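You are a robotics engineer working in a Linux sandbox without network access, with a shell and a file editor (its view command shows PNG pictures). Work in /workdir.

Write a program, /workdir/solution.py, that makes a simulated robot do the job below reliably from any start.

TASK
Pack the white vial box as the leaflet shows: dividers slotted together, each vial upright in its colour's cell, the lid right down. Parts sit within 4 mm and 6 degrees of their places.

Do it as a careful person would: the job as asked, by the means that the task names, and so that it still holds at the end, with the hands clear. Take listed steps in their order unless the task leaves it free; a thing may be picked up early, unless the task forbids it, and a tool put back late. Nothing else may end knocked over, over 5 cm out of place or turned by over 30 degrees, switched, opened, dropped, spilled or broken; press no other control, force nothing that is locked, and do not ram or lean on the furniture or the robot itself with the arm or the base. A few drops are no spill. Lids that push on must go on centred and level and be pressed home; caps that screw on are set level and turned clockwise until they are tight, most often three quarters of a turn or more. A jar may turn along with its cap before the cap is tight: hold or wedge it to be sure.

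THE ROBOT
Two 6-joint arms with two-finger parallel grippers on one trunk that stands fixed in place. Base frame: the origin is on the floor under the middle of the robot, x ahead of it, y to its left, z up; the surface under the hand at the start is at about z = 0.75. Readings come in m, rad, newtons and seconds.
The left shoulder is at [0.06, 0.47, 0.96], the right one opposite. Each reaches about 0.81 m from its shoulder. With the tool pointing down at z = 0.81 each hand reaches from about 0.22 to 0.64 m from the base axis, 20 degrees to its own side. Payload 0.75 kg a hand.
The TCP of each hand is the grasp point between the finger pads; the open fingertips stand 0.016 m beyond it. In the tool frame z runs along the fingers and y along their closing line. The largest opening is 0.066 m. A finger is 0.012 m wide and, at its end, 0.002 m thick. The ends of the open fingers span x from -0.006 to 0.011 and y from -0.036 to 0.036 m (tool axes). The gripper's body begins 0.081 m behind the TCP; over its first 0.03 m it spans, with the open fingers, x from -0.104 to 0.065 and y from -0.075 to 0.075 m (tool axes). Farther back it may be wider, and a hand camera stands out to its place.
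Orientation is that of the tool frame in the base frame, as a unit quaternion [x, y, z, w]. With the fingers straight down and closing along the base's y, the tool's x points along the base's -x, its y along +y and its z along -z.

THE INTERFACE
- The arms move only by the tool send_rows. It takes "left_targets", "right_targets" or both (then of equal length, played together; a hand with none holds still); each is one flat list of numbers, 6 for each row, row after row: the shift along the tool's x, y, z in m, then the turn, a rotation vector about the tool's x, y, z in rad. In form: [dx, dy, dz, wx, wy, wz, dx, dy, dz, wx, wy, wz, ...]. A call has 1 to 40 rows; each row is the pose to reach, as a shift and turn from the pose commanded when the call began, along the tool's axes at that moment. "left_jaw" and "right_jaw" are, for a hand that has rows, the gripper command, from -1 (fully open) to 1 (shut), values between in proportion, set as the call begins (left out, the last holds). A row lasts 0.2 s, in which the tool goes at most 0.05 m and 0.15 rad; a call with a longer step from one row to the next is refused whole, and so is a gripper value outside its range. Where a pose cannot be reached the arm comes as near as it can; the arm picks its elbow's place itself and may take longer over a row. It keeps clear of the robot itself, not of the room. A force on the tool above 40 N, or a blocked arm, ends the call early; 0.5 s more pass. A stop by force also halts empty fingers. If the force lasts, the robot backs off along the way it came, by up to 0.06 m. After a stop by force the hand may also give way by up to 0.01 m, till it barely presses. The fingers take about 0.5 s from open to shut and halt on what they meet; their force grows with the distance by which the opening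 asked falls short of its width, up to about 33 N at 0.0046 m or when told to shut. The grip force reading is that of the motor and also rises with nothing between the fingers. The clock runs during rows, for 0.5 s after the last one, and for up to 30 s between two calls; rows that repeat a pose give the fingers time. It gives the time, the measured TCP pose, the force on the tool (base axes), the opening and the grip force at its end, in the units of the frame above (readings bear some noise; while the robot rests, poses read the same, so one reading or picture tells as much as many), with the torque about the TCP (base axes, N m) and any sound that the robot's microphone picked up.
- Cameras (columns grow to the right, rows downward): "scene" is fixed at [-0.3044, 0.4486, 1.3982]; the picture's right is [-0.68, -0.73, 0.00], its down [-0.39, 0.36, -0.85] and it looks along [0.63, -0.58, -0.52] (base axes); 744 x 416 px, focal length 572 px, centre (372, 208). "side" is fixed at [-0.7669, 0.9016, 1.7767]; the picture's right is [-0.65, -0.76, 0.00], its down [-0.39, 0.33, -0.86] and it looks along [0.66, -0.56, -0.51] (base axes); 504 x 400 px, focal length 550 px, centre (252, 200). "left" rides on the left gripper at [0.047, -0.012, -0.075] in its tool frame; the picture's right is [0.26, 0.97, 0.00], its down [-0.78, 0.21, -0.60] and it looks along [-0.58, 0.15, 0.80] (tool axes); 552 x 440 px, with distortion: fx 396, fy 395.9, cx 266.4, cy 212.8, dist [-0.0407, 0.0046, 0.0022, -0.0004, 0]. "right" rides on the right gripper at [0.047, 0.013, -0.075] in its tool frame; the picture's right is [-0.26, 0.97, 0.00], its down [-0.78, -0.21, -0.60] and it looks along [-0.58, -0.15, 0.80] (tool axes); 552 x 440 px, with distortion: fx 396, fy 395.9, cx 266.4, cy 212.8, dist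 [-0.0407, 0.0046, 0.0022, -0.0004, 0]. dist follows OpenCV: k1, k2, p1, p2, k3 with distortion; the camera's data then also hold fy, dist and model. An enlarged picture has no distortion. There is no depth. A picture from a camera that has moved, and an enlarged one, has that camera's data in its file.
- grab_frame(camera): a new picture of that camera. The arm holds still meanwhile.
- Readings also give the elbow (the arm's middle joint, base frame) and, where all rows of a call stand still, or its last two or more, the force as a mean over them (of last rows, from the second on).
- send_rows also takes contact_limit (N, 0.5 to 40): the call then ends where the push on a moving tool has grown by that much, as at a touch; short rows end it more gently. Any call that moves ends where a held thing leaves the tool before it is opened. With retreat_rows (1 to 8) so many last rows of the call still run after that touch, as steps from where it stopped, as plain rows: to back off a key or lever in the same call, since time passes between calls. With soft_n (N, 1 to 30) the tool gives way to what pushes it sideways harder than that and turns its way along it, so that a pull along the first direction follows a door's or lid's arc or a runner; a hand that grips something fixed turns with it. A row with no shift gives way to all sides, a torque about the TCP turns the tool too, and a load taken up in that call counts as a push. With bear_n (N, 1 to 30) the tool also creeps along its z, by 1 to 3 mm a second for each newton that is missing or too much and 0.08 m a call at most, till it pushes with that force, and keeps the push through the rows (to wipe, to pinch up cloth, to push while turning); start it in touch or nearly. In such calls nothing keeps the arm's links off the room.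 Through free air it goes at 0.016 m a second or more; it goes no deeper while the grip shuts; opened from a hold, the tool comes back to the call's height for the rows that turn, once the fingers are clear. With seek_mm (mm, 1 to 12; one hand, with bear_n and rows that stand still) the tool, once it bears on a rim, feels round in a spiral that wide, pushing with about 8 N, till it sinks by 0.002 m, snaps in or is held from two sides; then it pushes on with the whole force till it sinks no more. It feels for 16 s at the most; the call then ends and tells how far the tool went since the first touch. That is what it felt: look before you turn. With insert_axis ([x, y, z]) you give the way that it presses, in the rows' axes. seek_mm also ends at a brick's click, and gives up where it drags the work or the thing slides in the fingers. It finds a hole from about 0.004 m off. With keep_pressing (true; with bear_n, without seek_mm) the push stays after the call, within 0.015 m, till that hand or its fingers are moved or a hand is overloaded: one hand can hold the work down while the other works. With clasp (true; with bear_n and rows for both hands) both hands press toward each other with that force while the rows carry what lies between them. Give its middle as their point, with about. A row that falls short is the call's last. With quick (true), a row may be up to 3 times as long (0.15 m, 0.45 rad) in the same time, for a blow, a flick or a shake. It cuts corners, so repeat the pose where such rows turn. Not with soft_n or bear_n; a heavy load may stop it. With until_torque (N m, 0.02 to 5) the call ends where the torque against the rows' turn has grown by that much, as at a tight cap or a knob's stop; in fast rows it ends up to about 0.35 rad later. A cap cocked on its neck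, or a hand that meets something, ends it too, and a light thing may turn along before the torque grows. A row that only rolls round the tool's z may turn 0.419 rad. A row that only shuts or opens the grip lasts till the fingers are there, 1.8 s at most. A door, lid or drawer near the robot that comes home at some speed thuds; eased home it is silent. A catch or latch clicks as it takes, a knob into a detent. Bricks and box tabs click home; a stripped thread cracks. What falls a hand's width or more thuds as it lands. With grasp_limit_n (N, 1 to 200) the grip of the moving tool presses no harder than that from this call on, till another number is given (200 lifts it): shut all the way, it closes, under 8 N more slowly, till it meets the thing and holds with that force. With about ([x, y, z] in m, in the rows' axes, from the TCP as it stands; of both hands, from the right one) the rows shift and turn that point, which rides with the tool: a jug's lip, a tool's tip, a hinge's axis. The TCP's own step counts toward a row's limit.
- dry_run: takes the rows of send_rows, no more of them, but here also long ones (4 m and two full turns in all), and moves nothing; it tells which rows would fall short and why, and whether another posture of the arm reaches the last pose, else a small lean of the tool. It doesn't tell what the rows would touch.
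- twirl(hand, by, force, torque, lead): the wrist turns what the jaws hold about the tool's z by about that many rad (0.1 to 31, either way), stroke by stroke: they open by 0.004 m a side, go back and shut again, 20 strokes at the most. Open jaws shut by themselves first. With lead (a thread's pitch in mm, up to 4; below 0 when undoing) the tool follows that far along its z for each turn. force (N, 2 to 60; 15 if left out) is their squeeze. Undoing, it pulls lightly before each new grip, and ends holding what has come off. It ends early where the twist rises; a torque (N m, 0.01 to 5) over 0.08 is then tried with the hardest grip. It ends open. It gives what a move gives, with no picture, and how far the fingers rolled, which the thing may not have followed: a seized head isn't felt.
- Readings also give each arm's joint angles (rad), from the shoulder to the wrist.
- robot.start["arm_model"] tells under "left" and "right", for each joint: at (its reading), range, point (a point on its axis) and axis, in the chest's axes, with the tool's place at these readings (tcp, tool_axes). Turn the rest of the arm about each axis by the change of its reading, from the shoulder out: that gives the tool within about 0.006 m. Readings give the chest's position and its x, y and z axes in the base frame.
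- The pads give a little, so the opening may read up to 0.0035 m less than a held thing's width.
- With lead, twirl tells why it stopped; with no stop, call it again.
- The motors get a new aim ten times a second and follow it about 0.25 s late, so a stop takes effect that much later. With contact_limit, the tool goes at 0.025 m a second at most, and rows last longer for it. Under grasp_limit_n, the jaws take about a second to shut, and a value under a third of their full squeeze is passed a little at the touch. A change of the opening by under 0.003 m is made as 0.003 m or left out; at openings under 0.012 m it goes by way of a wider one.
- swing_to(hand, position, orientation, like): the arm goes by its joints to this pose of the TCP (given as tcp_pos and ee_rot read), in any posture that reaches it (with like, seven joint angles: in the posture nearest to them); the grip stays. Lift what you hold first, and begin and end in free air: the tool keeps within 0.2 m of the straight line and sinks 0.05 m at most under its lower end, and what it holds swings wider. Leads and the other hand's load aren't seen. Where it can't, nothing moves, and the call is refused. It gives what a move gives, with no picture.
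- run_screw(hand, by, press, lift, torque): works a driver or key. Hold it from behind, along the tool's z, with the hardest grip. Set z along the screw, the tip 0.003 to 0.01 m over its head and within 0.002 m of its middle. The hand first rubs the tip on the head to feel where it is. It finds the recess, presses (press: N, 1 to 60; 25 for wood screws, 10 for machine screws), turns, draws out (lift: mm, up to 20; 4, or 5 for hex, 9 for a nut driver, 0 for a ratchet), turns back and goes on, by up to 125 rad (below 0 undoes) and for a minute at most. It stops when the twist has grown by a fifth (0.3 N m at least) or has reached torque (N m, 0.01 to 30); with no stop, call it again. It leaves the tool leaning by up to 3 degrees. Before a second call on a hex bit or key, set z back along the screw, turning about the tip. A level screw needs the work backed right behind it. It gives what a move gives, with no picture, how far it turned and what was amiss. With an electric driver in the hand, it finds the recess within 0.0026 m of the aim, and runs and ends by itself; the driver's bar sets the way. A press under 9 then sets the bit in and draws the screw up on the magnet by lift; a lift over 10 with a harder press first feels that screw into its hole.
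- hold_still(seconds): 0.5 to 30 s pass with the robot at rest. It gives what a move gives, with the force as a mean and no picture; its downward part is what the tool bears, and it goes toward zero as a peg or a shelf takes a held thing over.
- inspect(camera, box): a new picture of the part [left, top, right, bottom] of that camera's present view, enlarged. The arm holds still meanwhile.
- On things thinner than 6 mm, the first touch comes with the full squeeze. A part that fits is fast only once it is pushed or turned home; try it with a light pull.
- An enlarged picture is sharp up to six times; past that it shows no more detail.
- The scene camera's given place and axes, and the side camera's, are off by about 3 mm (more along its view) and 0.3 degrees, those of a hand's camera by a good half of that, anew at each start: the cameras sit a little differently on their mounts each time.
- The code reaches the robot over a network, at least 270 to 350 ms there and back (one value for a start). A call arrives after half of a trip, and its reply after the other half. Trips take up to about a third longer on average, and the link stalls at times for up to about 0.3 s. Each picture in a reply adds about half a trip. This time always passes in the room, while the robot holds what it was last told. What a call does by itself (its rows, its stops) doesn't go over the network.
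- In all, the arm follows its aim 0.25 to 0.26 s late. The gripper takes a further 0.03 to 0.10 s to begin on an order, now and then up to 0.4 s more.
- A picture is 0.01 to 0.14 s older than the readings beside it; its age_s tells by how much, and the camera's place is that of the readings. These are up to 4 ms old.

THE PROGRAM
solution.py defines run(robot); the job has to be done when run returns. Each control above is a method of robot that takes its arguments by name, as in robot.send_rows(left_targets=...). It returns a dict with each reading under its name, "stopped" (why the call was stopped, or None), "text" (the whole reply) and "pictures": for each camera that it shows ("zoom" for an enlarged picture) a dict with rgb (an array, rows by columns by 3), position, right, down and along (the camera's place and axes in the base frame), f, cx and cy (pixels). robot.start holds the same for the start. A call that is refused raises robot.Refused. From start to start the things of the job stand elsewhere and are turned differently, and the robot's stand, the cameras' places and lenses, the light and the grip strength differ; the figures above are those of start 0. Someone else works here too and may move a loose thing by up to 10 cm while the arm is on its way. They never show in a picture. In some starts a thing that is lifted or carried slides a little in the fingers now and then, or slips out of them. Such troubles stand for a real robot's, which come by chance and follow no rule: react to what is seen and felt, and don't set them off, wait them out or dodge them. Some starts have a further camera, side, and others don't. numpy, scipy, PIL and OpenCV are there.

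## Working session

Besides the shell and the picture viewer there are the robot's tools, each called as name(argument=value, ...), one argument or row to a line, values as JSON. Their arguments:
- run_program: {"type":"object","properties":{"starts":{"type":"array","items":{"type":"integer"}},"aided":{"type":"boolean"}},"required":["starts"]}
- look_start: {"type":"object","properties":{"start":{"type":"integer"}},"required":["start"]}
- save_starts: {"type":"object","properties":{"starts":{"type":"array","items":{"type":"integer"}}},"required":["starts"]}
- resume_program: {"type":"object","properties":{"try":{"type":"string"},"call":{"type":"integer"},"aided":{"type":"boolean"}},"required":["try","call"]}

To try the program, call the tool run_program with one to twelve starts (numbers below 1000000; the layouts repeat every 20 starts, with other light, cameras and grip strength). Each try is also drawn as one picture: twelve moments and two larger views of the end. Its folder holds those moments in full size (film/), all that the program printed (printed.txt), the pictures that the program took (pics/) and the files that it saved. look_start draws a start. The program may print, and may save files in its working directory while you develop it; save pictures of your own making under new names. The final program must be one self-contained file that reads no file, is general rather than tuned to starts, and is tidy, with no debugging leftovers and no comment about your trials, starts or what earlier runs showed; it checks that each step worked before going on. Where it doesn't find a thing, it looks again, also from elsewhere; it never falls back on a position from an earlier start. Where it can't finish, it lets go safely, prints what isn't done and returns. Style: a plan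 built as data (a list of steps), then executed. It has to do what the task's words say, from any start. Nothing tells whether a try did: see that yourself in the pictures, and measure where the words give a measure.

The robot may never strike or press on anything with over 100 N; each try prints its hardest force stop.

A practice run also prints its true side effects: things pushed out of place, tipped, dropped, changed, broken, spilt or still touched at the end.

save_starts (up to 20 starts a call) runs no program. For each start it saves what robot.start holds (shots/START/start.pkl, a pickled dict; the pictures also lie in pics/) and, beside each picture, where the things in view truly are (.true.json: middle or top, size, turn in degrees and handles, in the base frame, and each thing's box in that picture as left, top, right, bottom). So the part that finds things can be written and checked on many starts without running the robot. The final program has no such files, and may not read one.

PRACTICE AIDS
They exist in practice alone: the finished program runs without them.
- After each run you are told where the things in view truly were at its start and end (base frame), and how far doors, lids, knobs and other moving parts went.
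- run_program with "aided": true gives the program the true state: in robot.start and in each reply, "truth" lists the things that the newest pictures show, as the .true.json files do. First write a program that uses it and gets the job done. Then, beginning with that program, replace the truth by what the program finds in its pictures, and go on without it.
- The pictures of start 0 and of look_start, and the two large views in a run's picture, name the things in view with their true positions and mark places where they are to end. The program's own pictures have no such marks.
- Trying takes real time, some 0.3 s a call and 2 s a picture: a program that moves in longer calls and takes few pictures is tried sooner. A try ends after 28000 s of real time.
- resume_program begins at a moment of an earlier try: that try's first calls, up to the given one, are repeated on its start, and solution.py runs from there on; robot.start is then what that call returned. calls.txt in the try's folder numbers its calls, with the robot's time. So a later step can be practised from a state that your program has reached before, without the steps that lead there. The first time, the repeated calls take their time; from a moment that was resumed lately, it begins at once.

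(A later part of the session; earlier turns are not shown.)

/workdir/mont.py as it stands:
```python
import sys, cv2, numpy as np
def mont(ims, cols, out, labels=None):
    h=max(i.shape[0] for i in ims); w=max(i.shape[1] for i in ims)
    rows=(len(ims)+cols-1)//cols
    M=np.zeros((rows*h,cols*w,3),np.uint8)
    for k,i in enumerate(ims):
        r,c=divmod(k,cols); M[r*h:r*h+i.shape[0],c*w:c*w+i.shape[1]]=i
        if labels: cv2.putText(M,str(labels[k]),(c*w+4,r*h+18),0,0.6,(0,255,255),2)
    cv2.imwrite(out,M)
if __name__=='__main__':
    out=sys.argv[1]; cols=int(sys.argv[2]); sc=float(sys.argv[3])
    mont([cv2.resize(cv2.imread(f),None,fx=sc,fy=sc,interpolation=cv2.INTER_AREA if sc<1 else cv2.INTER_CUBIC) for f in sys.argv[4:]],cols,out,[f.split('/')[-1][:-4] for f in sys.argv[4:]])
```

run_program(
  starts=[27,29,32,33,34,35,36,37,38,40],
)

```text
start 27: the program ran to its end; ended at 823 s after 503 calls; force stops 0; side effects: none; picture: runs/037_start27/film.png
truly, at the start (base frame, m): white vial box middle [0.372, -0.061, 0.778], turned -79.0 degrees; long card divider middle [0.306, -0.267, 0.78], turned -86.0 degrees; short card divider middle [0.238, -0.226, 0.78], turned -86.0 degrees; short card divider middle [0.243, -0.292, 0.78], turned -86.0 degrees; short card divider middle [0.248, -0.358, 0.78], turned -86.0 degrees; white box lid middle [0.401, -0.243, 0.78], turned 23.0 degrees; red sealed vial middle [0.372, 0.215, 0.793], turned -90.0 degrees; red sealed vial middle [0.308, 0.165, 0.793], turned -90.0 degrees; yellow sealed vial middle [0.308, 0.265, 0.793], turned -90.0 degrees; yellow sealed vial middle [0.372, 0.115, 0.793], turned -90.0 degrees; green sealed vial middle [0.263, 0.05, 0.789], turned -52.0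 degrees; green sealed vial middle [0.372, 0.265, 0.793], turned -90.0 degrees; blue sealed vial middle [0.372, 0.165, 0.793], turned -90.0 degrees; blue sealed vial middle [0.308, 0.215, 0.793], turned -90.0 degrees; divider holder middle [0.317, -0.286, 0.759], turned -86.0 degrees; headspace cap middle [0.555, -0.26, 0.821], turned -90.0 degrees
truly, at the end (base frame, m): white vial box middle [0.335, -0.085, 0.778], turned -80.0 degrees; long card divider middle [0.335, -0.085, 0.778], turned -80.0 degrees; short card divider middle [0.34, -0.112, 0.778], turned 9.0 degrees; short card divider middle [0.33, -0.058, 0.778], turned -168.0 degrees; short card divider middle [0.335, -0.086, 0.778], turned 10.0 degrees; white box lid middle [0.401, -0.243, 0.78], turned 23.0 degrees; red sealed vial middle [0.34, -0.073, 0.814], turned -122.0 degrees; red sealed vial middle [0.308, 0.165, 0.793], turned -90.0 degrees; yellow sealed vial middle [0.308, 0.265, 0.793], turned -90.0 degrees; yellow sealed vial middle [0.372, 0.115, 0.793], turned -90.0 degrees; green sealed vial middle [0.263, 0.05, 0.789], turned -52.0 degrees; green sealed vial middle [0.372, 0.265, 0.793], turned -90.0 degrees; blue sealed vial middle [0.372, 0.165, 0.793], turned -90.0 degrees; blue sealed vial middle [0.308, 0.215, 0.793], turned -90.0 degrees; vial stand middle [0.34, 0.19, 0.761], turned -90.0 degrees; vial box leaflet middle [0.589, 0.17, 0.883], turned -98.0 degrees
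short divider 1: the divider is not where it was
short divider 3: the divider is not where it was
red vial 1: (injected) it has left the hand
red vial 1: the red vial does not show in the pictures
red vial 1: the red vial does not show in the pictures
red vial 1: the red vial does not show in the pictures
red vial 1: the red vial does not show in the pictures
red vial 1: the red vial does not show in the pictures
red vial 1: the red vial does not show in the pictures
red vial 1: the red vial does not show in the pictures
Not done: red vial 1, red vial 2, yellow vial 1, yellow vial 2, green vial 1, green vial 2, blue vial 1, blue vial 2, dividers square, lid, hands clear

start 29: the program ran to its end; ended at 1518 s after 878 calls; force stops 0; side effects: none; picture: runs/037_start29/film.png
truly, at the start (base frame, m): white vial box middle [0.372, -0.082, 0.778], turned -112.0 degrees; long card divider middle [0.327, -0.271, 0.78], turned -88.0 degrees; short card divider middle [0.261, -0.227, 0.78], turned -88.0 degrees; short card divider middle [0.263, -0.293, 0.78], turned -88.0 degrees; short card divider middle [0.264, -0.359, 0.78], turned -88.0 degrees; white box lid middle [0.461, -0.264, 0.779], turned 118.0 degrees; red sealed vial middle [0.372, 0.215, 0.793], turned -90.0 degrees; red sealed vial middle [0.308, 0.165, 0.793], turned -90.0 degrees; yellow sealed vial middle [0.308, 0.265, 0.793], turned -90.0 degrees; yellow sealed vial middle [0.372, 0.115, 0.793], turned -90.0 degrees; green sealed vial middle [0.222, 0.002, 0.789], turned 88.0 degrees; green sealed vial middle [0.372, 0.265, 0.793], turned -90.0 degrees; blue sealed vial middle [0.372, 0.165, 0.793], turned -90.0 degrees; blue sealed vial middle [0.308, 0.215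, 0.793], turned -90.0 degrees; vial stand middle [0.34, 0.19, 0.761], turned -90.0 degrees; vial box leaflet middle [0.608, 0.221, 0.883], turned -99.0 degrees
truly, at the end (base frame, m): white vial box middle [0.332, -0.113, 0.778], turned -116.0 degrees; long card divider middle [0.332, -0.112, 0.778], turned -116.0 degrees; short card divider middle [0.332, -0.112, 0.778], turned -22.0 degrees; short card divider middle [0.32, -0.137, 0.778], turned -27.0 degrees; short card divider middle [0.344, -0.088, 0.778], turned -27.0 degrees; white box lid middle [0.256, -0.039, 0.791], turned -178.0 degrees; red sealed vial middle [0.362, -0.083, 0.792], turned 153.0 degrees; red sealed vial middle [0.337, -0.069, 0.792], turned -93.0 degrees; yellow sealed vial middle [0.351, -0.106, 0.792], turned -114.0 degrees; yellow sealed vial middle [0.327, -0.096, 0.792], turned -91.0 degrees; green sealed vial middle [0.34, -0.128, 0.792], turned 94.0 degrees; green sealed vial middle [0.314, -0.118, 0.792], turned -152.0 degrees; blue sealed vial middle [0.302, -0.143, 0.792], turned -132.0 degrees; blue sealed vial middle [0.326, -0.155, 0.792], turned -132.0 degrees; divider holder middle [0.336, -0.291, 0.759], turned -89.0 degrees; vial stand middle [0.339, 0.191, 0.761], turned -90.0 degrees
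long divider: the box is not where it was
long divider: the box is not where it was
green vial 1: the green vial is not where it was
green vial 2: the green vial is not where it was
lid: the box is not where it was
lid: the lid came down on something
lid: the lid came down on something
lid: the right hand meets something on its way down
lid: the lid is not where it was
lid: the right hand cannot get at the lid
lid: the right hand cannot get at the lid
lid: the right hand cannot get at the lid
Not done: lid, hands clear

start 32: the program ran to its end; ended at 702 s after 417 calls; force stops 0; side effects: none; picture: runs/037_start32/film.png
truly, at the start (base frame, m): white vial box middle [0.419, -0.063, 0.778], turned -95.0 degrees; long card divider middle [0.383, -0.265, 0.78], turned -92.0 degrees; short card divider middle [0.319, -0.217, 0.78], turned -92.0 degrees; short card divider middle [0.317, -0.283, 0.78], turned -92.0 degrees; short card divider middle [0.315, -0.349, 0.78], turned -92.0 degrees; white box lid middle [0.531, -0.299, 0.779], turned -107.0 degrees; red sealed vial middle [0.422, 0.215, 0.793], turned -90.0 degrees; red sealed vial middle [0.358, 0.165, 0.793], turned -90.0 degrees; yellow sealed vial middle [0.358, 0.265, 0.793], turned -90.0 degrees; yellow sealed vial middle [0.413, 0.059, 0.789], turned 67.0 degrees; green sealed vial middle [0.235, -0.028, 0.789], turned -139.0 degrees; green sealed vial middle [0.422, 0.265, 0.793], turned -90.0 degrees; blue sealed vial middle [0.422, 0.165, 0.793], turned -90.0 degrees; blue sealed vial middle [0.358, 0.215, 0.793], turned -90.0 degrees; vial stand middle [0.39, 0.19, 0.761], turned -90.0 degrees; vial box leaflet middle [0.611, 0.232, 0.883], turned -90.0 degrees
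truly, at the end (base frame, m): white vial box middle [0.33, -0.106, 0.778], turned -92.0 degrees; long card divider middle [0.33, -0.106, 0.778], turned -92.0 degrees; short card divider middle [0.33, -0.107, 0.778], turned -3.0 degrees; short card divider middle [0.331, -0.08, 0.778], turned -3.0 degrees; short card divider middle [0.314, -0.349, 0.78], turned -92.0 degrees; white box lid middle [0.531, -0.299, 0.778], turned -107.0 degrees; red sealed vial middle [0.422, 0.215, 0.793], turned -90.0 degrees; red sealed vial middle [0.358, 0.165, 0.793], turned -90.0 degrees; yellow sealed vial middle [0.358, 0.265, 0.793], turned -90.0 degrees; yellow sealed vial middle [0.413, 0.059, 0.789], turned 67.0 degrees; green sealed vial middle [0.235, -0.028, 0.789], turned -139.0 degrees; green sealed vial middle [0.422, 0.265, 0.793], turned -90.0 degrees; blue sealed vial middle [0.422, 0.165, 0.793], turned -90.0 degrees; blue sealed vial middle [0.358, 0.215, 0.793], turned -90.0 degrees; divider holder middle [0.391, -0.285, 0.759], turned -92.0 degrees; vial stand middle [0.39, 0.19, 0.761], turned -90.0 degrees
draw the box near: the box is not where it was
long divider: the box is not where it was
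long divider: the divider came down on something
short divider 3: the divider is not where it was
short divider 3: the divider is not where it was
short divider 3: the divider is not where it was
short divider 3: the divider is not where it was
short divider 3: the divider is not where it was
short divider 3: the divider is not where it was
short divider 3: the divider is not where it was
short divider 3: the divider is not where it was
Not done: short divider 3, red vial 1, red vial 2, yellow vial 1, yellow vial 2, green vial 1, green vial 2, blue vial 1, blue vial 2, dividers square, lid, hands clear

start 33: the program ran to its end; ended at 1205 s after 764 calls; force stops 0; side effects: none; picture: runs/037_start33/film.png
truly, at the start (base frame, m): white vial box middle [0.416, -0.093, 0.778], turned -84.0 degrees; long card divider middle [0.365, -0.322, 0.78], turned -84.0 degrees; short card divider middle [0.296, -0.283, 0.78], turned -84.0 degrees; short card divider middle [0.303, -0.348, 0.78], turned -84.0 degrees; short card divider middle [0.31, -0.414, 0.78], turned -84.0 degrees; white box lid middle [0.505, -0.373, 0.779], turned 118.0 degrees; red sealed vial middle [0.422, 0.165, 0.793], turned -90.0 degrees; red sealed vial middle [0.358, 0.115, 0.793], turned -90.0 degrees; yellow sealed vial middle [0.358, 0.215, 0.793], turned -90.0 degrees; yellow sealed vial middle [0.422, 0.065, 0.793], turned -90.0 degrees; green sealed vial middle [0.317, -0.092, 0.789], turned 111.0 degrees; green sealed vial middle [0.422, 0.215, 0.793], turned -90.0 degrees; blue sealed vial middle [0.422, 0.115, 0.793], turned -90.0 degrees; blue sealed vial middle [0.358, 0.165, 0.793], turned -90.0 degrees; vial stand middle [0.39, 0.14, 0.761],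 turned -90.0 degrees; divider holder middle [0.377, -0.34, 0.759], turned -84.0 degrees
truly, at the end (base frame, m): white vial box middle [0.38, -0.115, 0.778], turned -83.0 degrees; long card divider middle [0.38, -0.115, 0.778], turned -83.0 degrees; short card divider middle [0.38, -0.115, 0.778], turned 6.0 degrees; short card divider middle [0.383, -0.142, 0.778], turned 6.0 degrees; short card divider middle [0.377, -0.088, 0.778], turned 5.0 degrees; white box lid middle [0.506, -0.373, 0.779], turned 119.0 degrees; red sealed vial middle [0.362, -0.076, 0.792], turned -147.0 degrees; red sealed vial middle [0.389, -0.074, 0.792], turned -148.0 degrees; yellow sealed vial middle [0.393, -0.1, 0.792], turned -147.0 degrees; yellow sealed vial middle [0.365, -0.102, 0.792], turned -98.0 degrees; green sealed vial middle [0.398, -0.125, 0.816], turned 110.0 degrees; green sealed vial middle [0.422, 0.215, 0.793], turned -90.0 degrees; blue sealed vial middle [0.422, 0.115, 0.793], turned -90.0 degrees; blue sealed vial middle [0.358, 0.165, 0.793], turned -90.0 degrees; vial stand middle [0.39, 0.14, 0.761], turned -90.0 degrees; vial box leaflet middle [0.613, 0.178, 0.883], turned -91.0 degrees
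long divider: the divider is not where it was
red vial 1: the red vial is not where it was
red vial 2: the red vial is not where it was
yellow vial 1: the yellow vial is not where it was
yellow vial 2: the yellow vial is not where it was
green vial 1: (injected) it has left the hand
green vial 1: the green vial is not where it was
green vial 1: the green vial does not show in the pictures
green vial 1: the green vial does not show in the pictures
green vial 1: the green vial does not show in the pictures
green vial 1: the green vial does not show in the pictures
green vial 1: the green vial does not show in the pictures
green vial 1: the green vial does not show in the pictures
Not done: green vial 1, green vial 2, blue vial 1, blue vial 2, dividers square, lid, hands clear

start 34: the program ran to its end; ended at 1279 s after 808 calls; force stops 0; side effects: none; picture: runs/037_start34/film.png
truly, at the start (base frame, m): white vial box middle [0.37, -0.1, 0.778], turned -90.0 degrees; long card divider middle [0.313, -0.325, 0.78], turned -90.0 degrees; short card divider middle [0.248, -0.278, 0.78], turned -90.0 degrees; short card divider middle [0.248, -0.344, 0.78], turned -90.0 degrees; short card divider middle [0.248, -0.41, 0.78], turned -90.0 degrees; white box lid middle [0.449, -0.349, 0.78], turned 143.0 degrees; red sealed vial middle [0.372, 0.165, 0.793], turned -90.0 degrees; red sealed vial middle [0.308, 0.115, 0.793], turned -90.0 degrees; yellow sealed vial middle [0.308, 0.215, 0.793], turned -90.0 degrees; yellow sealed vial middle [0.372, 0.065, 0.793], turned -90.0 degrees; green sealed vial middle [0.295, -0.105, 0.789], turned -141.0 degrees; green sealed vial middle [0.354, 0.254, 0.789], turned -146.0 degrees; blue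 sealed vial middle [0.372, 0.115, 0.793], turned -90.0 degrees; blue sealed vial middle [0.308, 0.165, 0.793], turned -90.0 degrees; vial stand middle [0.34, 0.14, 0.761], turned -90.0 degrees; vial box leaflet middle [0.606, 0.147, 0.883], turned -94.0 degrees
truly, at the end (base frame, m): white vial box middle [0.359, -0.106, 0.778], turned -93.0 degrees; long card divider middle [0.359, -0.106, 0.778], turned -93.0 degrees; short card divider middle [0.359, -0.107, 0.778], turned -6.0 degrees; short card divider middle [0.358, -0.133, 0.778], turned 1.0 degrees; short card divider middle [0.36, -0.079, 0.778], turned -2.0 degrees; white box lid middle [0.359, -0.106, 0.809], turned 87.0 degrees; red sealed vial middle [0.374, -0.068, 0.792], turned -179.0 degrees; red sealed vial middle [0.347, -0.067, 0.792], turned -98.0 degrees; yellow sealed vial middle [0.374, -0.095, 0.792], turned 98.0 degrees; yellow sealed vial middle [0.347, -0.092, 0.792], turned -158.0 degrees; green sealed vial middle [0.372, -0.121, 0.792], turned -147.0 degrees; green sealed vial middle [0.344, -0.117, 0.792], turned 131.0 degrees; blue sealed vial middle [0.345, -0.148, 0.792], turned -138.0 degrees; blue sealed vial middle [0.372, -0.148, 0.792], turned -98.0 degrees; divider holder middle [0.321, -0.345, 0.759], turned -90.0 degrees; vial stand middle [0.339, 0.141, 0.761], turned -90.0 degrees
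yellow vial 1: (injected) it has left the hand
blue vial 1: (injected) it has left the hand
dividers square: the fingers came down on the green vial or on something beside it
dividers square: the fingers came down on the green vial or on something beside it
lid: the lid is not where it was
The box is packed.

start 35: the program ran to its end; ended at 1511 s after 904 calls; force stops 0; side effects: none; picture: runs/037_start35/film.png
truly, at the start (base frame, m): white vial box middle [0.367, -0.175, 0.778], turned -66.0 degrees; long card divider middle [0.318, -0.361, 0.78], turned -94.0 degrees; short card divider middle [0.257, -0.311, 0.78], turned -94.0 degrees; short card divider middle [0.252, -0.377, 0.78], turned -94.0 degrees; short card divider middle [0.248, -0.443, 0.78], turned -94.0 degrees; white box lid middle [0.431, -0.346, 0.78], turned 48.0 degrees; red sealed vial middle [0.372, 0.115, 0.793], turned -90.0 degrees; red sealed vial middle [0.308, 0.065, 0.793], turned -90.0 degrees; yellow sealed vial middle [0.308, 0.165, 0.793], turned -90.0 degrees; yellow sealed vial middle [0.372, 0.015, 0.793], turned -90.0 degrees; green sealed vial middle [0.308, 0.015, 0.793], turned -90.0 degrees; green sealed vial middle [0.372, 0.165, 0.793], turned -90.0 degrees; blue sealed vial middle [0.372, 0.065, 0.793], turned -90.0 degrees; blue sealed vial middle [0.308, 0.115, 0.793], turned -90.0 degrees; vial stand middle [0.34, 0.09, 0.761], turned -90.0 degrees; vial box leaflet middle [0.577, 0.092, 0.883], turned -101.0 degrees
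truly, at the end (base frame, m): white vial box middle [0.362, -0.182, 0.778], turned -67.0 degrees; long card divider middle [0.362, -0.182, 0.778], turned -67.0 degrees; short card divider middle [0.352, -0.157, 0.778], turned -158.0 degrees; short card divider middle [0.373, -0.208, 0.778], turned 23.0 degrees; white box lid middle [0.363, -0.182, 0.809], turned 113.0 degrees; red sealed vial middle [0.359, -0.141, 0.792], turned 168.0 degrees; red sealed vial middle [0.334, -0.15, 0.792], turned -12.0 degrees; yellow sealed vial middle [0.371, -0.164, 0.792], turned -172.0 degrees; yellow sealed vial middle [0.345, -0.175, 0.792], turned -111.0 degrees; green sealed vial middle [0.38, -0.19, 0.792], turned 138.0 degrees; green sealed vial middle [0.356, -0.201, 0.792], turned -103.0 degrees; blue sealed vial middle [0.366, -0.225, 0.792], turned -122.0 degrees; blue sealed vial middle [0.391, -0.215, 0.792], turned 149.0 degrees; divider holder middle [0.326, -0.382, 0.759], turned -94.0 degrees; headspace cap middle [0.555, -0.36, 0.821], turned -90.0 degrees; headspace cap middle [0.563, -0.412, 0.821], turned -90.0 degrees
short divider 1: the divider is not where it was
short divider 3: the box is not where it was
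red vial 2: the red vial is not where it was
red vial 2: (injected) it has left the hand
yellow vial 1: (injected) it has left the hand
green vial 1: (injected) it has left the hand
green vial 2: the green vial is not where it was
blue vial 2: the blue vial is not where it was
blue vial 2: the blue vial is not where it was
lid: the box is not where it was
lid: the lid came down on something
lid: the lid came down on something
lid: the lid came down on something
The box is packed.

start 36: the program ran to its end; ended at 1274 s after 784 calls; force stops 0; side effects: none; picture: runs/037_start36/film.png
truly, at the start (base frame, m): white vial box middle [0.369, -0.025, 0.778], turned -75.0 degrees; long card divider middle [0.308, -0.22, 0.78], turned -97.0 degrees; short card divider middle [0.249, -0.167, 0.78], turned -97.0 degrees; short card divider middle [0.241, -0.233, 0.78], turned -97.0 degrees; short card divider middle [0.234, -0.298, 0.78], turned -97.0 degrees; white box lid middle [0.434, -0.291, 0.779], turned 98.0 degrees; red sealed vial middle [0.372, 0.265, 0.793], turned -90.0 degrees; red sealed vial middle [0.308, 0.215, 0.793], turned -90.0 degrees; yellow sealed vial middle [0.308, 0.315, 0.793], turned -90.0 degrees; yellow sealed vial middle [0.372, 0.165, 0.793], turned -90.0 degrees; green sealed vial middle [0.229, 0.015, 0.789], turned 134.0 degrees; green sealed vial middle [0.348, 0.381, 0.789], turned 130.0 degrees; blue sealed vial middle [0.372, 0.215, 0.793], turned -90.0 degrees; blue sealed vial middle [0.308, 0.265, 0.793], turned -90.0 degrees; divider holder middle [0.316, -0.241, 0.759], turned -97.0 degrees; vial stand middle [0.34, 0.24, 0.761], turned -90.0 degrees
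truly, at the end (base frame, m): white vial box middle [0.261, -0.051, 0.778], turned -75.0 degrees; long card divider middle [0.261, -0.051, 0.778], turned -75.0 degrees; short card divider middle [0.261, -0.051, 0.778], turned -166.0 degrees; short card divider middle [0.254, -0.025, 0.778], turned -165.0 degrees; short card divider middle [0.268, -0.077, 0.778], turned -164.0 degrees; white box lid middle [0.26, -0.05, 0.809], turned 105.0 degrees; red sealed vial middle [0.237, -0.015, 0.792], turned -120.0 degrees; red sealed vial middle [0.263, -0.007, 0.792], turned -90.0 degrees; yellow sealed vial middle [0.269, -0.035, 0.792], turned -133.0 degrees; yellow sealed vial middle [0.245, -0.04, 0.792], turned -160.0 degrees; green sealed vial middle [0.277, -0.06, 0.792], turned 103.0 degrees; green sealed vial middle [0.252, -0.069, 0.792], turned 130.0 degrees; blue sealed vial middle [0.285, -0.087, 0.792], turned 160.0 degrees; blue sealed vial middle [0.259, -0.093, 0.792], turned -71.0 degrees; vial stand middle [0.339, 0.241, 0.761], turned -90.0 degrees; divider holder middle [0.314, -0.241, 0.759], turned -97.0 degrees
short divider 3: the box is not where it was
red vial 1: (injected) it has left the hand
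lid: the lid is not where it was
The box is packed.

start 37: the program ran to its end; ended at 1156 s after 689 calls; force stops 0; side effects: none; picture: runs/037_start37/film.png
truly, at the start (base frame, m): white vial box middle [0.418, -0.049, 0.778], turned -86.0 degrees; long card divider middle [0.356, -0.273, 0.78], turned -104.0 degrees; short card divider middle [0.304, -0.213, 0.78], turned -104.0 degrees; short card divider middle [0.288, -0.277, 0.78], turned -104.0 degrees; short card divider middle [0.272, -0.341, 0.78], turned -104.0 degrees; white box lid middle [0.48, -0.353, 0.779], turned 69.0 degrees; red sealed vial middle [0.422, 0.215, 0.793], turned -90.0 degrees; red sealed vial middle [0.358, 0.165, 0.793], turned -90.0 degrees; yellow sealed vial middle [0.358, 0.265, 0.793], turned -90.0 degrees; yellow sealed vial middle [0.422, 0.115, 0.793], turned -90.0 degrees; green sealed vial middle [0.359, 0.055, 0.789], turned 33.0 degrees; green sealed vial middle [0.422, 0.265, 0.793], turned -90.0 degrees; blue sealed vial middle [0.422, 0.165, 0.793], turned -90.0 degrees; blue sealed vial middle [0.358, 0.215, 0.793], turned -90.0 degrees; divider holder middle [0.361, -0.295, 0.759], turned -104.0 degrees; vial stand middle [0.39, 0.19, 0.761], turned -90.0 degrees
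truly, at the end (base frame, m): white vial box middle [0.261, -0.099, 0.778], turned -85.0 degrees; long card divider middle [0.261, -0.099, 0.778], turned -85.0 degrees; short card divider middle [0.261, -0.099, 0.778], turned -175.0 degrees; short card divider middle [0.259, -0.072, 0.778], turned -176.0 degrees; short card divider middle [0.264, -0.126, 0.778], turned 4.0 degrees; white box lid middle [0.48, -0.351, 0.779], turned 68.0 degrees; red sealed vial middle [0.243, -0.059, 0.792], turned -52.0 degrees; red sealed vial middle [0.271, -0.058, 0.792], turned -90.0 degrees; yellow sealed vial middle [0.358, 0.265, 0.793], turned -90.0 degrees; yellow sealed vial middle [0.422, 0.115, 0.793], turned -90.0 degrees; green sealed vial middle [0.359, 0.055, 0.789], turned 33.0 degrees; green sealed vial middle [0.422, 0.265, 0.793], turned -90.0 degrees; blue sealed vial middle [0.422, 0.165, 0.793], turned -90.0 degrees; blue sealed vial middle [0.358, 0.215, 0.793], turned -90.0 degrees; vial stand middle [0.39, 0.19, 0.761], turned -90.0 degrees; vial box leaflet middle [0.64, 0.208, 0.883], turned -83.0 degrees
short divider 2: the box is not where it was
red vial 1: the box is not where it was
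red vial 2: (injected) it has left the hand
yellow vial 1: the yellow vial is not where it was
yellow vial 1: the yellow vial is not where it was
yellow vial 1: the yellow vial does not show in the pictures
yellow vial 1: the yellow vial does not show in the pictures
yellow vial 1: the yellow vial does not show in the pictures
yellow vial 1: the yellow vial does not show in the pictures
yellow vial 1: the yellow vial does not show in the pictures
yellow vial 1: the yellow vial does not show in the pictures
Not done: yellow vial 1, yellow vial 2, green vial 1, green vial 2, blue vial 1, blue vial 2, dividers square, lid, hands clear

start 38: the program ran to its end; ended at 1495 s after 902 calls; force stops 0; side effects: none; picture: runs/037_start38/film.png
truly, at the start (base frame, m): white vial box middle [0.367, -0.148, 0.778], turned -91.0 degrees; long card divider middle [0.304, -0.363, 0.78], turned -85.0 degrees; short card divider middle [0.235, -0.322, 0.78], turned -85.0 degrees; short card divider middle [0.241, -0.388, 0.78], turned -85.0 degrees; short card divider middle [0.247, -0.454, 0.78], turned -85.0 degrees; white box lid middle [0.405, -0.352, 0.78], turned -156.0 degrees; red sealed vial middle [0.371, 0.107, 0.793], turned -92.0 degrees; red sealed vial middle [0.305, 0.06, 0.793], turned -92.0 degrees; yellow sealed vial middle [0.309, 0.159, 0.793], turned -92.0 degrees; yellow sealed vial middle [0.368, 0.007, 0.793], turned -92.0 degrees; green sealed vial middle [0.304, -0.054, 0.789], turned 56.0 degrees; green sealed vial middle [0.373, 0.225, 0.789], turned 154.0 degrees; blue sealed vial middle [0.369, 0.057, 0.793], turned -92.0 degrees; blue sealed vial middle [0.307, 0.109, 0.793], turned -92.0 degrees; vial stand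 middle [0.338, 0.083, 0.761], turned -92.0 degrees; vial box leaflet middle [0.601, 0.134, 0.883], turned -100.0 degrees
truly, at the end (base frame, m): white vial box middle [0.339, -0.17, 0.778], turned -91.0 degrees; long card divider middle [0.34, -0.17, 0.778], turned -91.0 degrees; short card divider middle [0.339, -0.198, 0.778], turned -2.0 degrees; white box lid middle [0.34, -0.17, 0.809], turned -91.0 degrees; red sealed vial middle [0.354, -0.13, 0.792], turned 179.0 degrees; red sealed vial middle [0.326, -0.13, 0.792], turned 162.0 degrees; yellow sealed vial middle [0.354, -0.155, 0.792], turned 18.0 degrees; yellow sealed vial middle [0.327, -0.157, 0.792], turned -92.0 degrees; green sealed vial middle [0.327, -0.184, 0.792], turned -2.0 degrees; blue sealed vial middle [0.326, -0.211, 0.792], turned -157.0 degrees; blue sealed vial middle [0.353, -0.213, 0.792], turned 107.0 degrees; divider holder middle [0.315, -0.382, 0.759], turned -85.0 degrees; headspace cap middle [0.555, -0.36, 0.821], turned -90.0 degrees; headspace vial middle [0.555, -0.36, 0.787], turned -90.0 degrees; vial cap middle [0.554, -0.3, 0.782], turned -90.0 degrees; vial stand middle [0.338, 0.084, 0.761], turned -92.0 degrees
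long divider: the box is not where it was
red vial 2: the red vial is not where it was
yellow vial 1: the yellow vial is not where it was
yellow vial 1: the box is not where it was
yellow vial 2: the yellow vial is not where it was
blue vial 1: the blue vial is not where it was
blue vial 2: the blue vial is not where it was
lid: the lid is not where it was
The box is packed.

start 40: the program ran to its end; ended at 1573 s after 878 calls; force stops 0; side effects: none; picture: runs/037_start40/film.png
truly, at the start (base frame, m): white vial box middle [0.365, -0.104, 0.778], turned -65.0 degrees; long card divider middle [0.303, -0.325, 0.78], turned -87.0 degrees; short card divider middle [0.236, -0.282, 0.78], turned -87.0 degrees; short card divider middle [0.239, -0.348, 0.78], turned -87.0 degrees; short card divider middle [0.242, -0.414, 0.78], turned -87.0 degrees; white box lid middle [0.405, -0.317, 0.78], turned -83.0 degrees; red sealed vial middle [0.372, 0.165, 0.793], turned -90.0 degrees; red sealed vial middle [0.308, 0.115, 0.793], turned -90.0 degrees; yellow sealed vial middle [0.308, 0.215, 0.793], turned -90.0 degrees; yellow sealed vial middle [0.372, 0.065, 0.793], turned -90.0 degrees; green sealed vial middle [0.216, -0.127, 0.789], turned -88.0 degrees; green sealed vial middle [0.372, 0.215, 0.793], turned -90.0 degrees; blue sealed vial middle [0.372, 0.115, 0.793], turned -90.0 degrees; blue sealed vial middle [0.308, 0.165, 0.793], turned -90.0 degrees; headspace cap middle [0.555, -0.31, 0.821], turned -90.0 degrees; vial stand middle [0.34, 0.14, 0.761], turned -90.0 degrees
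truly, at the end (base frame, m): white vial box middle [0.336, -0.136, 0.778], turned -64.0 degrees; long card divider middle [0.336, -0.136, 0.778], turned -64.0 degrees; short card divider middle [0.325, -0.111, 0.778], turned -155.0 degrees; short card divider middle [0.348, -0.161, 0.778], turned -150.0 degrees; short card divider middle [0.336, -0.136, 0.778], turned 26.0 degrees; white box lid middle [0.237, -0.178, 0.781], turned -72.0 degrees; red sealed vial middle [0.307, -0.105, 0.792], turned -129.0 degrees; red sealed vial middle [0.331, -0.093, 0.792], turned 174.0 degrees; yellow sealed vial middle [0.342, -0.119, 0.792], turned -130.0 degrees; yellow sealed vial middle [0.319, -0.129, 0.792], turned -125.0 degrees; green sealed vial middle [0.353, -0.143, 0.792], turned -109.0 degrees; green sealed vial middle [0.331, -0.157, 0.792], turned -130.0 degrees; blue sealed vial middle [0.365, -0.167, 0.792], turned -127.0 degrees; blue sealed vial middle [0.342, -0.178, 0.792], turned -102.0 degrees; divider holder middle [0.313, -0.345, 0.759], turned -87.0 degrees; vial stand middle [0.339, 0.141, 0.761], turned -90.0 degrees
yellow vial 2: the box is not where it was
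blue vial 2: (injected) it has left the hand
lid: (injected) it has left the hand
lid: the lid does not show in the pictures
lid: the lid does not show in the pictures
lid: the right hand cannot get at the lid
lid: the right hand cannot get at the lid
lid: the right hand cannot get at the lid
lid: the right hand cannot get at the lid
lid: the right hand cannot get at the lid
Not done: lid, hands clear
```

```bash
cd /workdir; for s in 27 29 32 33 34 35 36 37 38 40; do echo == $s; grep "INJECT" runs/037_start$s/log.txt | cut -c1-100 | awk '{$1=$1};1' | sed 's/INJECT //' | tr '\n' ';'; echo; done; sed -n '/==== short divider 3/,$p' runs/037_start32/log.txt | grep -v "^.\{11\}      " | cut -c1-120 | head -24
```

```text
== 27
[ 99 186] belief the divider holder [-3. 77.1 0. ];[179 315] belief the divider holder [46.6 39.6 0. ];[264 464] drop the red vial right 0.6 [313.2 -40.1 850.2];
== 29
[ 78 164] belief the box [-82.8 17.2 0. ];[502 867] belief the green vial [-46.8 72. 0. ];[502 867] belief the green vial [ 59.4 -50.8 0. ];[745 1266] swing;[788 1343] belief the box [57.8 -8. 0. ];
== 32
[ 94 163] belief the box [-58.7 8. 0. ];[227 376] belief the divider holder [-14.4 64.9 0. ];
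== 33
[ 70 119] belief the divider holder [70.9 44.4 0. ];[220 350] belief the vial stand [-36.3 -49.1 0. ];[548 885] drop the green vial right 0.6 [ 356.5 -123.4 851.2];
== 34
[345 544] drop the yellow vial right 0.0 [239.4 -11.3 848.9];[554 862] drop the blue vial left 0.9 [248.5 9. 850.9];[666 1031] swing;[753 1178] belief the lid [-47.8 -44. 0. ];
== 35
[ 82 156] belief the divider holder [ 68.6 -10. 0. ];[173 307] belief the box [-66.5 64.8 0. ];[213 376] belief the red vial [59.1 46.3 0. ];[213 376] belief the red vial [64.9 30.4 0. ];[305 526] drop the red vial left 0.9 [226.6 -14. 849.4];[369 634] drop the yellow vial left 0.9 [223.9 -2.1 848.4];[494 828] drop the green vial right 0.6 [288.5 -28.2 849.6];[544 909] belief the vial stand [-34.4 -26.5 0. ];[684 1134] belief the vial stand [74.3 55.1 0. ];[797 1324] belief the box [-41.2 -18.2 0. ];
== 36
[183 299] belief the box [ 53.9 -27.6 0. ];[234 386] drop the red vial left 0.0 [371.2 267.5 849.1];[692 1113] swing;[708 1138] belief the lid [ -4. -84.1 0. ];
== 37
[145 265] belief the box [-55.4 30.2 0. ];[307 536] belief the box [-33. -53.8 0. ];[399 694] drop the red vial left 0.9 [244.2 13.1 852.1];[472 813] belief the vial stand [-17.2 43.4 0. ];
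== 38
[ 61 110] belief the box [47. -1.4 0. ];[312 502] belief the vial stand [-57.8 -35.8 0. ];[442 725] belief the box [ 0.4 52.5 0. ];[823 1358] swing;[839 1386] belief the lid [-28.3 -42.7 0. ];
== 40
[386 655] belief the box [ 20.5 -90.5 0. ];[626 1034] drop the blue vial left 0.0 [308.2 165.4 848.4];[698 1157] swing;[758 1257] drop the lid right 0.6 [ 285. -186.4 848. ];
[295   484] ==== short divider 3
[297   495]   move r [ 317. -142.  866.] lean 0 miss [-0.4 -0.9 -1.6] [ 0.  -0.1 -0. ] gap 65.8
[299   496]   o28 r holder  [-0.2  5.5 -0.1 -0.1 -0.  -1.5] ev 0.10 weak 0.00 n [35  0  0]
[299   496]   o28 r short  [-0.   0.2 -0.  -1.6 -0.   0.2] ev 0.25 weak 0.02 n [25  2  9]
[301   498]   o29 r holder  [ 4.6  0.2 -0.8 -0.   0.1 -0.2] ev 0.37 weak 0.02 n [84 27  0]
[301   498]   o29 r short  [ 0.2  0.  -0.  -0.3  0.  -0. ] ev 0.07 weak 0.02 n [25  1 13]
[303   501]   o30 r holder  [ 0.4  4.1  0.  -0.1  0.  -2.3] ev 0.12 weak 0.00 n [37  1  0]
[303   501]   o30 r short  [ 0.3  0.1  0.  -1.1  0.  -0.1] ev 0.18 weak 0.24 n [25  2 10]
[303   501] PRINT short divider 3: the divider is not where it was
[303   501] SEARCH find_holder
[313   525]   move r [ 319. -206.  866.] lean 1 miss [-0.5  0.3  1.4] [ 0.1  0.  -0. ] gap 65.8
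[315   526]   o31 r holder  [ 1.8 -0.5 -0.8  0.2 -0.1  0.2] ev 0.65 weak 0.69 n [65  9  0]
[315   526]   o31 r short  [-0.7  0.1 -0.  -0.6 -0.   0. ] ev 0.16 weak 0.22 n [28  3 29]
[317   528]   o32 r holder  [ 1.9 -0.6 -1.   0.1 -0.1  0.1] ev 0.69 weak 0.71 n [101  28   0]
[317   528]   o32 r short  [-0.5  0.1 -0.  -0.4 -0.  -0. ] ev 0.19 weak 0.18 n [26  1 13]
[319   531]   o33 r holder  [-0.  -0.3 -0.3  0.1 -0.   0.1] ev 0.63 weak 0.66 n [65  8  0]
[319   531]   o33 r short  [-0.7  0.  -0.  -0.2 -0.  -0.1] ev 0.16 weak 0.22 n [28  3 29]
[319   531] PRINT short divider 3: the divider is not where it was
[319   531] SEARCH find_holder
[329   552]   move r [ 320. -206.  866.] lean 2 miss [-1.2 -0.9 -1.6] [ 0.1 -0.1  0.1] gap 65.8
[331   553]   o34 r holder  [ 0.4 -0.9 -1.   0.2 -0.1  0.1] ev 0.64 weak 0.71 n [62 10  0]
[331   553]   o34 r short  [ 0.4  0.   0.  -0.5  0.  -0. ] ev 0.15 weak 0.20 n [28  3 29]
[333   556]   o35 r holder  [ 0.1 -0.8 -0.9  0.1  0.1  0.1] ev 0.73 weak 0.77 n [101  28   0]
[333   556]   o35 r short  [-0.   0.  -0.  -0.4  0.   0. ] ev 0.20 weak 0.18 n [26  1 13]
```

```bash
cd /workdir && python3 mont.py v/m.png 3 0.8 runs/037_start32/o31.jpg runs/037_start32/o32.jpg runs/037_start32/o20.jpg; grep -n "PRINT\|====" runs/037_start32/log.txt | head -30; sed -n '/INJECT belief the box/,/short divider 1/p' runs/037_start32/log.txt | grep -v "^.\{11\}      " | cut -c1-120 | head -70
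```

```text
1:[  0     0] ==== find the box
4:[ 37    54] ==== find the vial stand
7:[ 50    82] ==== find the dividers
9:[ 50    82] ==== find the lid
11:[ 50    82] ==== find the vials
29:[ 50    82] ==== draw the box near
35:[ 58   103] PRINT draw the box near: the box is not where it was
67:[ 83   146] ==== long divider
90:[101   172] PRINT long divider: the box is not where it was
142:[144   251] PRINT long divider: the divider came down on something
226:[227   376] ==== short divider 1
265:[263   432] ==== short divider 2
301:[295   484] ==== short divider 3
309:[303   501] PRINT short divider 3: the divider is not where it was
334:[319   531] PRINT short divider 3: the divider is not where it was
359:[335   558] PRINT short divider 3: the divider is not where it was
384:[351   585] PRINT short divider 3: the divider is not where it was
409:[367   612] PRINT short divider 3: the divider is not where it was
434:[383   639] PRINT short divider 3: the divider is not where it was
459:[400   671] PRINT short divider 3: the divider is not where it was
484:[416   700] PRINT short divider 3: the divider is not where it was
485:[416   700] ==== hands clear
487:[417   702] PRINT Not done: short divider 3, red vial 1, red vial 2, yellow vial 1, yellow vial 2, green vial 1, green vial 2, blue vial 1, blue vial 2, dividers square, lid, hands clear
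[ 94   163] INJECT belief the box [-58.7   8.    0. ]
[ 95   166]   move r [ 304. -131.  904.] lean 0 miss [2.8 0.7 0.9] [ 0.1 -0.3  0.3] gap 0.8
[ 97   167]   o07 r long HELD [ 0.4 -0.2  0.5 -0.3 -0.7  0. ] ev 0.47 weak 0.51 n [ 8 10 26]
[ 97   167]   o07 r long HELD [ 0.4 -0.2  0.4 -0.3 -0.7  0.1] ev 0.47 weak 0.51 n [ 8 10 26]
[ 97   167]   o07 r box  [ 1.1 -1.3 -0.1 -0.   0.   0.2] ev 0.04 weak 0.01 n [134  60   8]
[ 99   169]   o08 r long HELD [ 0.1 -0.   0.  -0.  -0.1 -0. ] ev 0.36 weak 0.42 n [ 8  4 13]
[ 99   169]   o08 r long HELD [ 0.1 -0.   0.  -0.  -0.1 -0. ] ev 0.36 weak 0.42 n [ 8  4 13]
[ 99   169]   o08 r box  [-2.4 -3.3  0.   0.1 -0.2  2.3] ev 0.11 weak 0.05 n [108  68   4]
[101   172]   o09 r long HELD [-0.1  0.  -0.1  0.   0.1  0. ] ev 0.47 weak 0.51 n [ 8 10 26]
[101   172]   o09 r long HELD [-0.1  0.  -0.1  0.   0.1  0.1] ev 0.47 weak 0.51 n [ 8 10 26]
[101   172]   o09 r box  [ 0.  -0.5  0.  -0.   0.   0.7] ev 0.03 weak 0.01 n [124  68   9]
[101   172] PRINT long divider: the box is not where it was
[101   172] SEARCH find_box
[102   175]   move r [ 300. -340.  950.] lean 0 miss [ 0.3  0.5 -3.8] [-0.1  0.6 -0.1] gap 0.8
[112   200]   move l [300. 340. 950.] lean 0 miss [ 0.1 -0.5 -3. ] [0.3 0.4 0.1] gap 66.0
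[113   202]   move r [ 380. -302.  904.] lean 1 miss [1.1 1.1 0.8] [ 0.1 -0.  -0.4] gap 0.8
[115   204]   o10 r long HELD [-3.3  0.3 -3.   0.   4.2  0.2] ev 0.34 weak 0.30 n [ 9 12 26]
[115   204]   o10 r long HELD [-3.3  0.4 -3.1  0.   4.2  0.5] ev 0.37 weak 0.37 n [ 9 12 26]
[116   206]   move r [ 386. -306.  841.] lean 3 miss [-0.4 -0.1 -0.2] [-0.1 -0.2 -0.1] gap 0.8
[117   208]   glide z 29.8 miss [-0.3  0.3 -0.5] rot [-0.2 -0.2 -0.1] F [ 0.9 -0.1  2.5]
[118   210]   glide z 21.0 miss [0.  0.1 1.3] rot [ 0.  -0.2 -0.2] F [0.2 0.7 1.7]
[119   211]   glide z 19.4 miss [-1.5 -0.7 -5. ] rot [-0.5 -0.1 -0.1] F [-1.2 -1.9 12.2]
[120   213]   move r [ 386. -306.  841.] lean 3 miss [-0.5  0.2  0.1] [-0.2  0.   0.1] gap 0.8
[121   214]   glide z 29.0 miss [0.4 0.5 0.4] rot [-0.2  0.   0.1] F [2.6 0.  2.5]
[122   216]   glide z 21.6 miss [-0.3 -0.3  0.7] rot [-0.1  0.1  0.1] F [1.  0.3 1.4]
[123   217]   glide z 19.5 miss [-1.4 -0.7 -5.1] rot [-0.4  0.2 -0. ] F [-1.  -1.7 13.3]
[124   219]   move r [ 386. -306.  841.] lean 3 miss [-1.7 -0.3  0.1] [-0.   0.2  0.1] gap 0.8
[125   221]   glide z 28.9 miss [0.4 0.5 0.5] rot [-0.1  0.   0.1] F [ 2.1 -0.3  2.1]
[126   222]   glide z 22.0 miss [ 0.7 -0.1  0.3] rot [0.  0.1 0. ] F [1.4 0.5 2.2]
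[127   224]   move r [ 386. -306.  841.] lean 3 miss [0.  0.5 0.5] [-0.2  0.  -0.3] gap 0.8
[128   226]   glide z 29.4 miss [-0.6 -0.6 -0. ] rot [-0.2  0.  -0.3] F [1.2 0.1 2.7]
[129   227]   glide z 22.5 miss [ 0.4  0.1 -0.1] rot [-0.2  0.  -0.3] F [1.1 0.2 1.9]
[130   229]   glide z 19.6 miss [-0.6 -0.3 -5.2] rot [-0.4  0.2 -0.3] F [-3.8 -2.6 15.1]
[131   230]   move r [ 386. -306.  841.] lean 3 miss [-1.5 -0.4  0.6] [-0.   0.2 -0.1] gap 0.8
[132   232]   glide z 29.6 miss [ 0.4  0.4 -0.2] rot [-0.   0.2 -0.1] F [1.3 0.  1.9]
[133   234]   glide z 22.4 miss [ 0.9  0.1 -0.1] rot [ 0.   0.1 -0.1] F [ 1.4 -0.1  1.9]
[134   236]   move r [ 386. -306.  841.] lean 3 miss [-0.4  0.   0.4] [0.  0.1 0.1] gap 0.8
[135   237]   glide z 29.4 miss [ 0.   0.2 -0.1] rot [0.  0.1 0.1] F [0.9 0.3 2.8]
[136   238]   glide z 21.8 miss [0.  0.6 0.5] rot [0.  0.1 0. ] F [0.5 0.  2.2]
[137   240]   glide z 19.5 miss [-1.5  0.1 -5.1] rot [-0.2  0.2  0.1] F [-1.6 -1.6 13.9]
[138   242]   move r [ 386. -306.  841.] lean 3 miss [-0.9  1.   1.2] [-0.1  0.1  0.1] gap 0.8
[139   243]   glide z 29.8 miss [ 0.3 -0.1 -0.4] rot [-0.   0.2  0.1] F [ 1.6 -0.7  1.4]
[140   245]   glide z 22.2 miss [ 0.5 -1.   0.2] rot [0.1 0.2 0. ] F [-0.3  0.   1.8]
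[141   247]   move r [ 386. -306.  841.] lean 3 miss [-1.4  0.4  0.1] [-0.1 -0.1 -0.2] gap 0.8
[142   248]   glide z 29.5 miss [ 1.  -0.5 -0.1] rot [-0.1 -0.1 -0.1] F [ 0.7 -0.4  2.5]
[143   250]   glide z 22.4 miss [-0.2  0.3 -0. ] rot [-0.1 -0.2 -0.1] F [1.6 0.8 1.8]
[144   251]   glide z 19.4 miss [-1.6 -0.3 -5.1] rot [-0.3  0.1 -0.1] F [-1.9 -2.  13.3]
[144   251] PRINT long divider: the divider came down on something
[145   253]   move r [ 381. -303.  905.] lean 3 miss [-0.4 -0.6 -0.6] [ 0.1 -0.1 -0.1] gap 0.8
[146   254]   move r [ 380. -303.  905.] lean 3 miss [-0.7 -1.2 -1.2] [-0.1  0.   0.1] gap 0.8
[148   256]   o11 r long HELD [ 0.7 -0.   0.5 -0.  -0.9 -0. ] ev 0.37 weak 0.39 n [ 9 12 26]
[148   256]   o11 r long HELD [ 0.8 -0.1  0.2 -0.  -0.8 -0. ] ev 0.38 weak 0.39 n [ 9 12 26]
[149   259]   move r [ 386. -306.  841.] lean 2 miss [-0.8 -0.  -0.5] [-0.3 -0.1 -0.1] gap 0.8
[150   260]   glide z 28.4 miss [ 0.1 -0.   1. ] rot [-0.3 -0.1 -0.1] F [ 1.1 -0.9  2. ]
[151   262]   glide z 22.5 miss [-0.2  0.  -0.1] rot [-0.3 -0.1 -0.2] F [ 1.3 -0.3  2.1]
[152   263]   glide z 19.3 miss [-1.6 -0.8 -5. ] rot [-0.6  0.1 -0.2] F [-1.5 -2.2 11.9]
[153   265]   move r [ 386. -306.  841.] lean 2 miss [-0.2 -0.4 -0.3] [-0.  -0.  -0.1] gap 0.8
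[154   266]   glide z 29.3 miss [-0.3 -0.   0. ] rot [-0.1 -0.  -0.2] F [2.1 1.1 3.3]
[155   268]   glide z 21.0 miss [1.3 0.2 1.4] rot [ 0.2 -0.3 -0. ] F [1.3 1.2 1.9]
[156   270]   move r [ 386. -306.  841.] lean 2 miss [-0.8 -0.2  0. ] [ 0.3 -0.  -0. ] gap 0.8
[157   271]   glide z 29.9 miss [-0.3  0.6 -0.6] rot [ 0.1 -0.  -0. ] F [ 1.1 -0.3  2.7]
[158   273]   glide z 21.6 miss [ 0.1 -0.2  0.8] rot [0. 0. 0.] F [0.5 0.7 2.2]
[159   274]   glide z 19.3 miss [-1.  -0.4 -5. ] rot [-0.2  0.1 -0. ] F [-2.3 -2.3 12.4]
[160   276]   move r [ 386. -306.  841.] lean 2 miss [-0.5  0.3 -0.4] [0.  0.1 0. ] gap 0.8
[161   278]   glide z 30.0 miss [-0.6  0.1 -0.6] rot [-0.1  0.1  0.1] F [ 1.  -0.7  1.6]
[162   280]   glide z 20.8 miss [0.3 0.4 1.6] rot [0.  0.  0.1] F [0.9 0.6 2.6]
[163   281]   glide z 19.4 miss [-1.1  0.2 -5. ] rot [-0.3  0.2 -0. ] F [-1.7 -1.3 13. ]
[164   282]   move r [ 386. -306.  841.] lean 2 miss [-0.3 -0.3 -0.3] [-0.1  0.1 -0.1] gap 0.8
[165   284]   glide z 29.6 miss [ 0.2  0.7 -0.2] rot [-0.1  0.1  0.1] F [ 1.2 -1.1  2.8]
[166   286]   glide z 21.4 miss [-0.3  0.1  1. ] rot [-0.1  0.   0.1] F [1.3 0.3 1.8]
```

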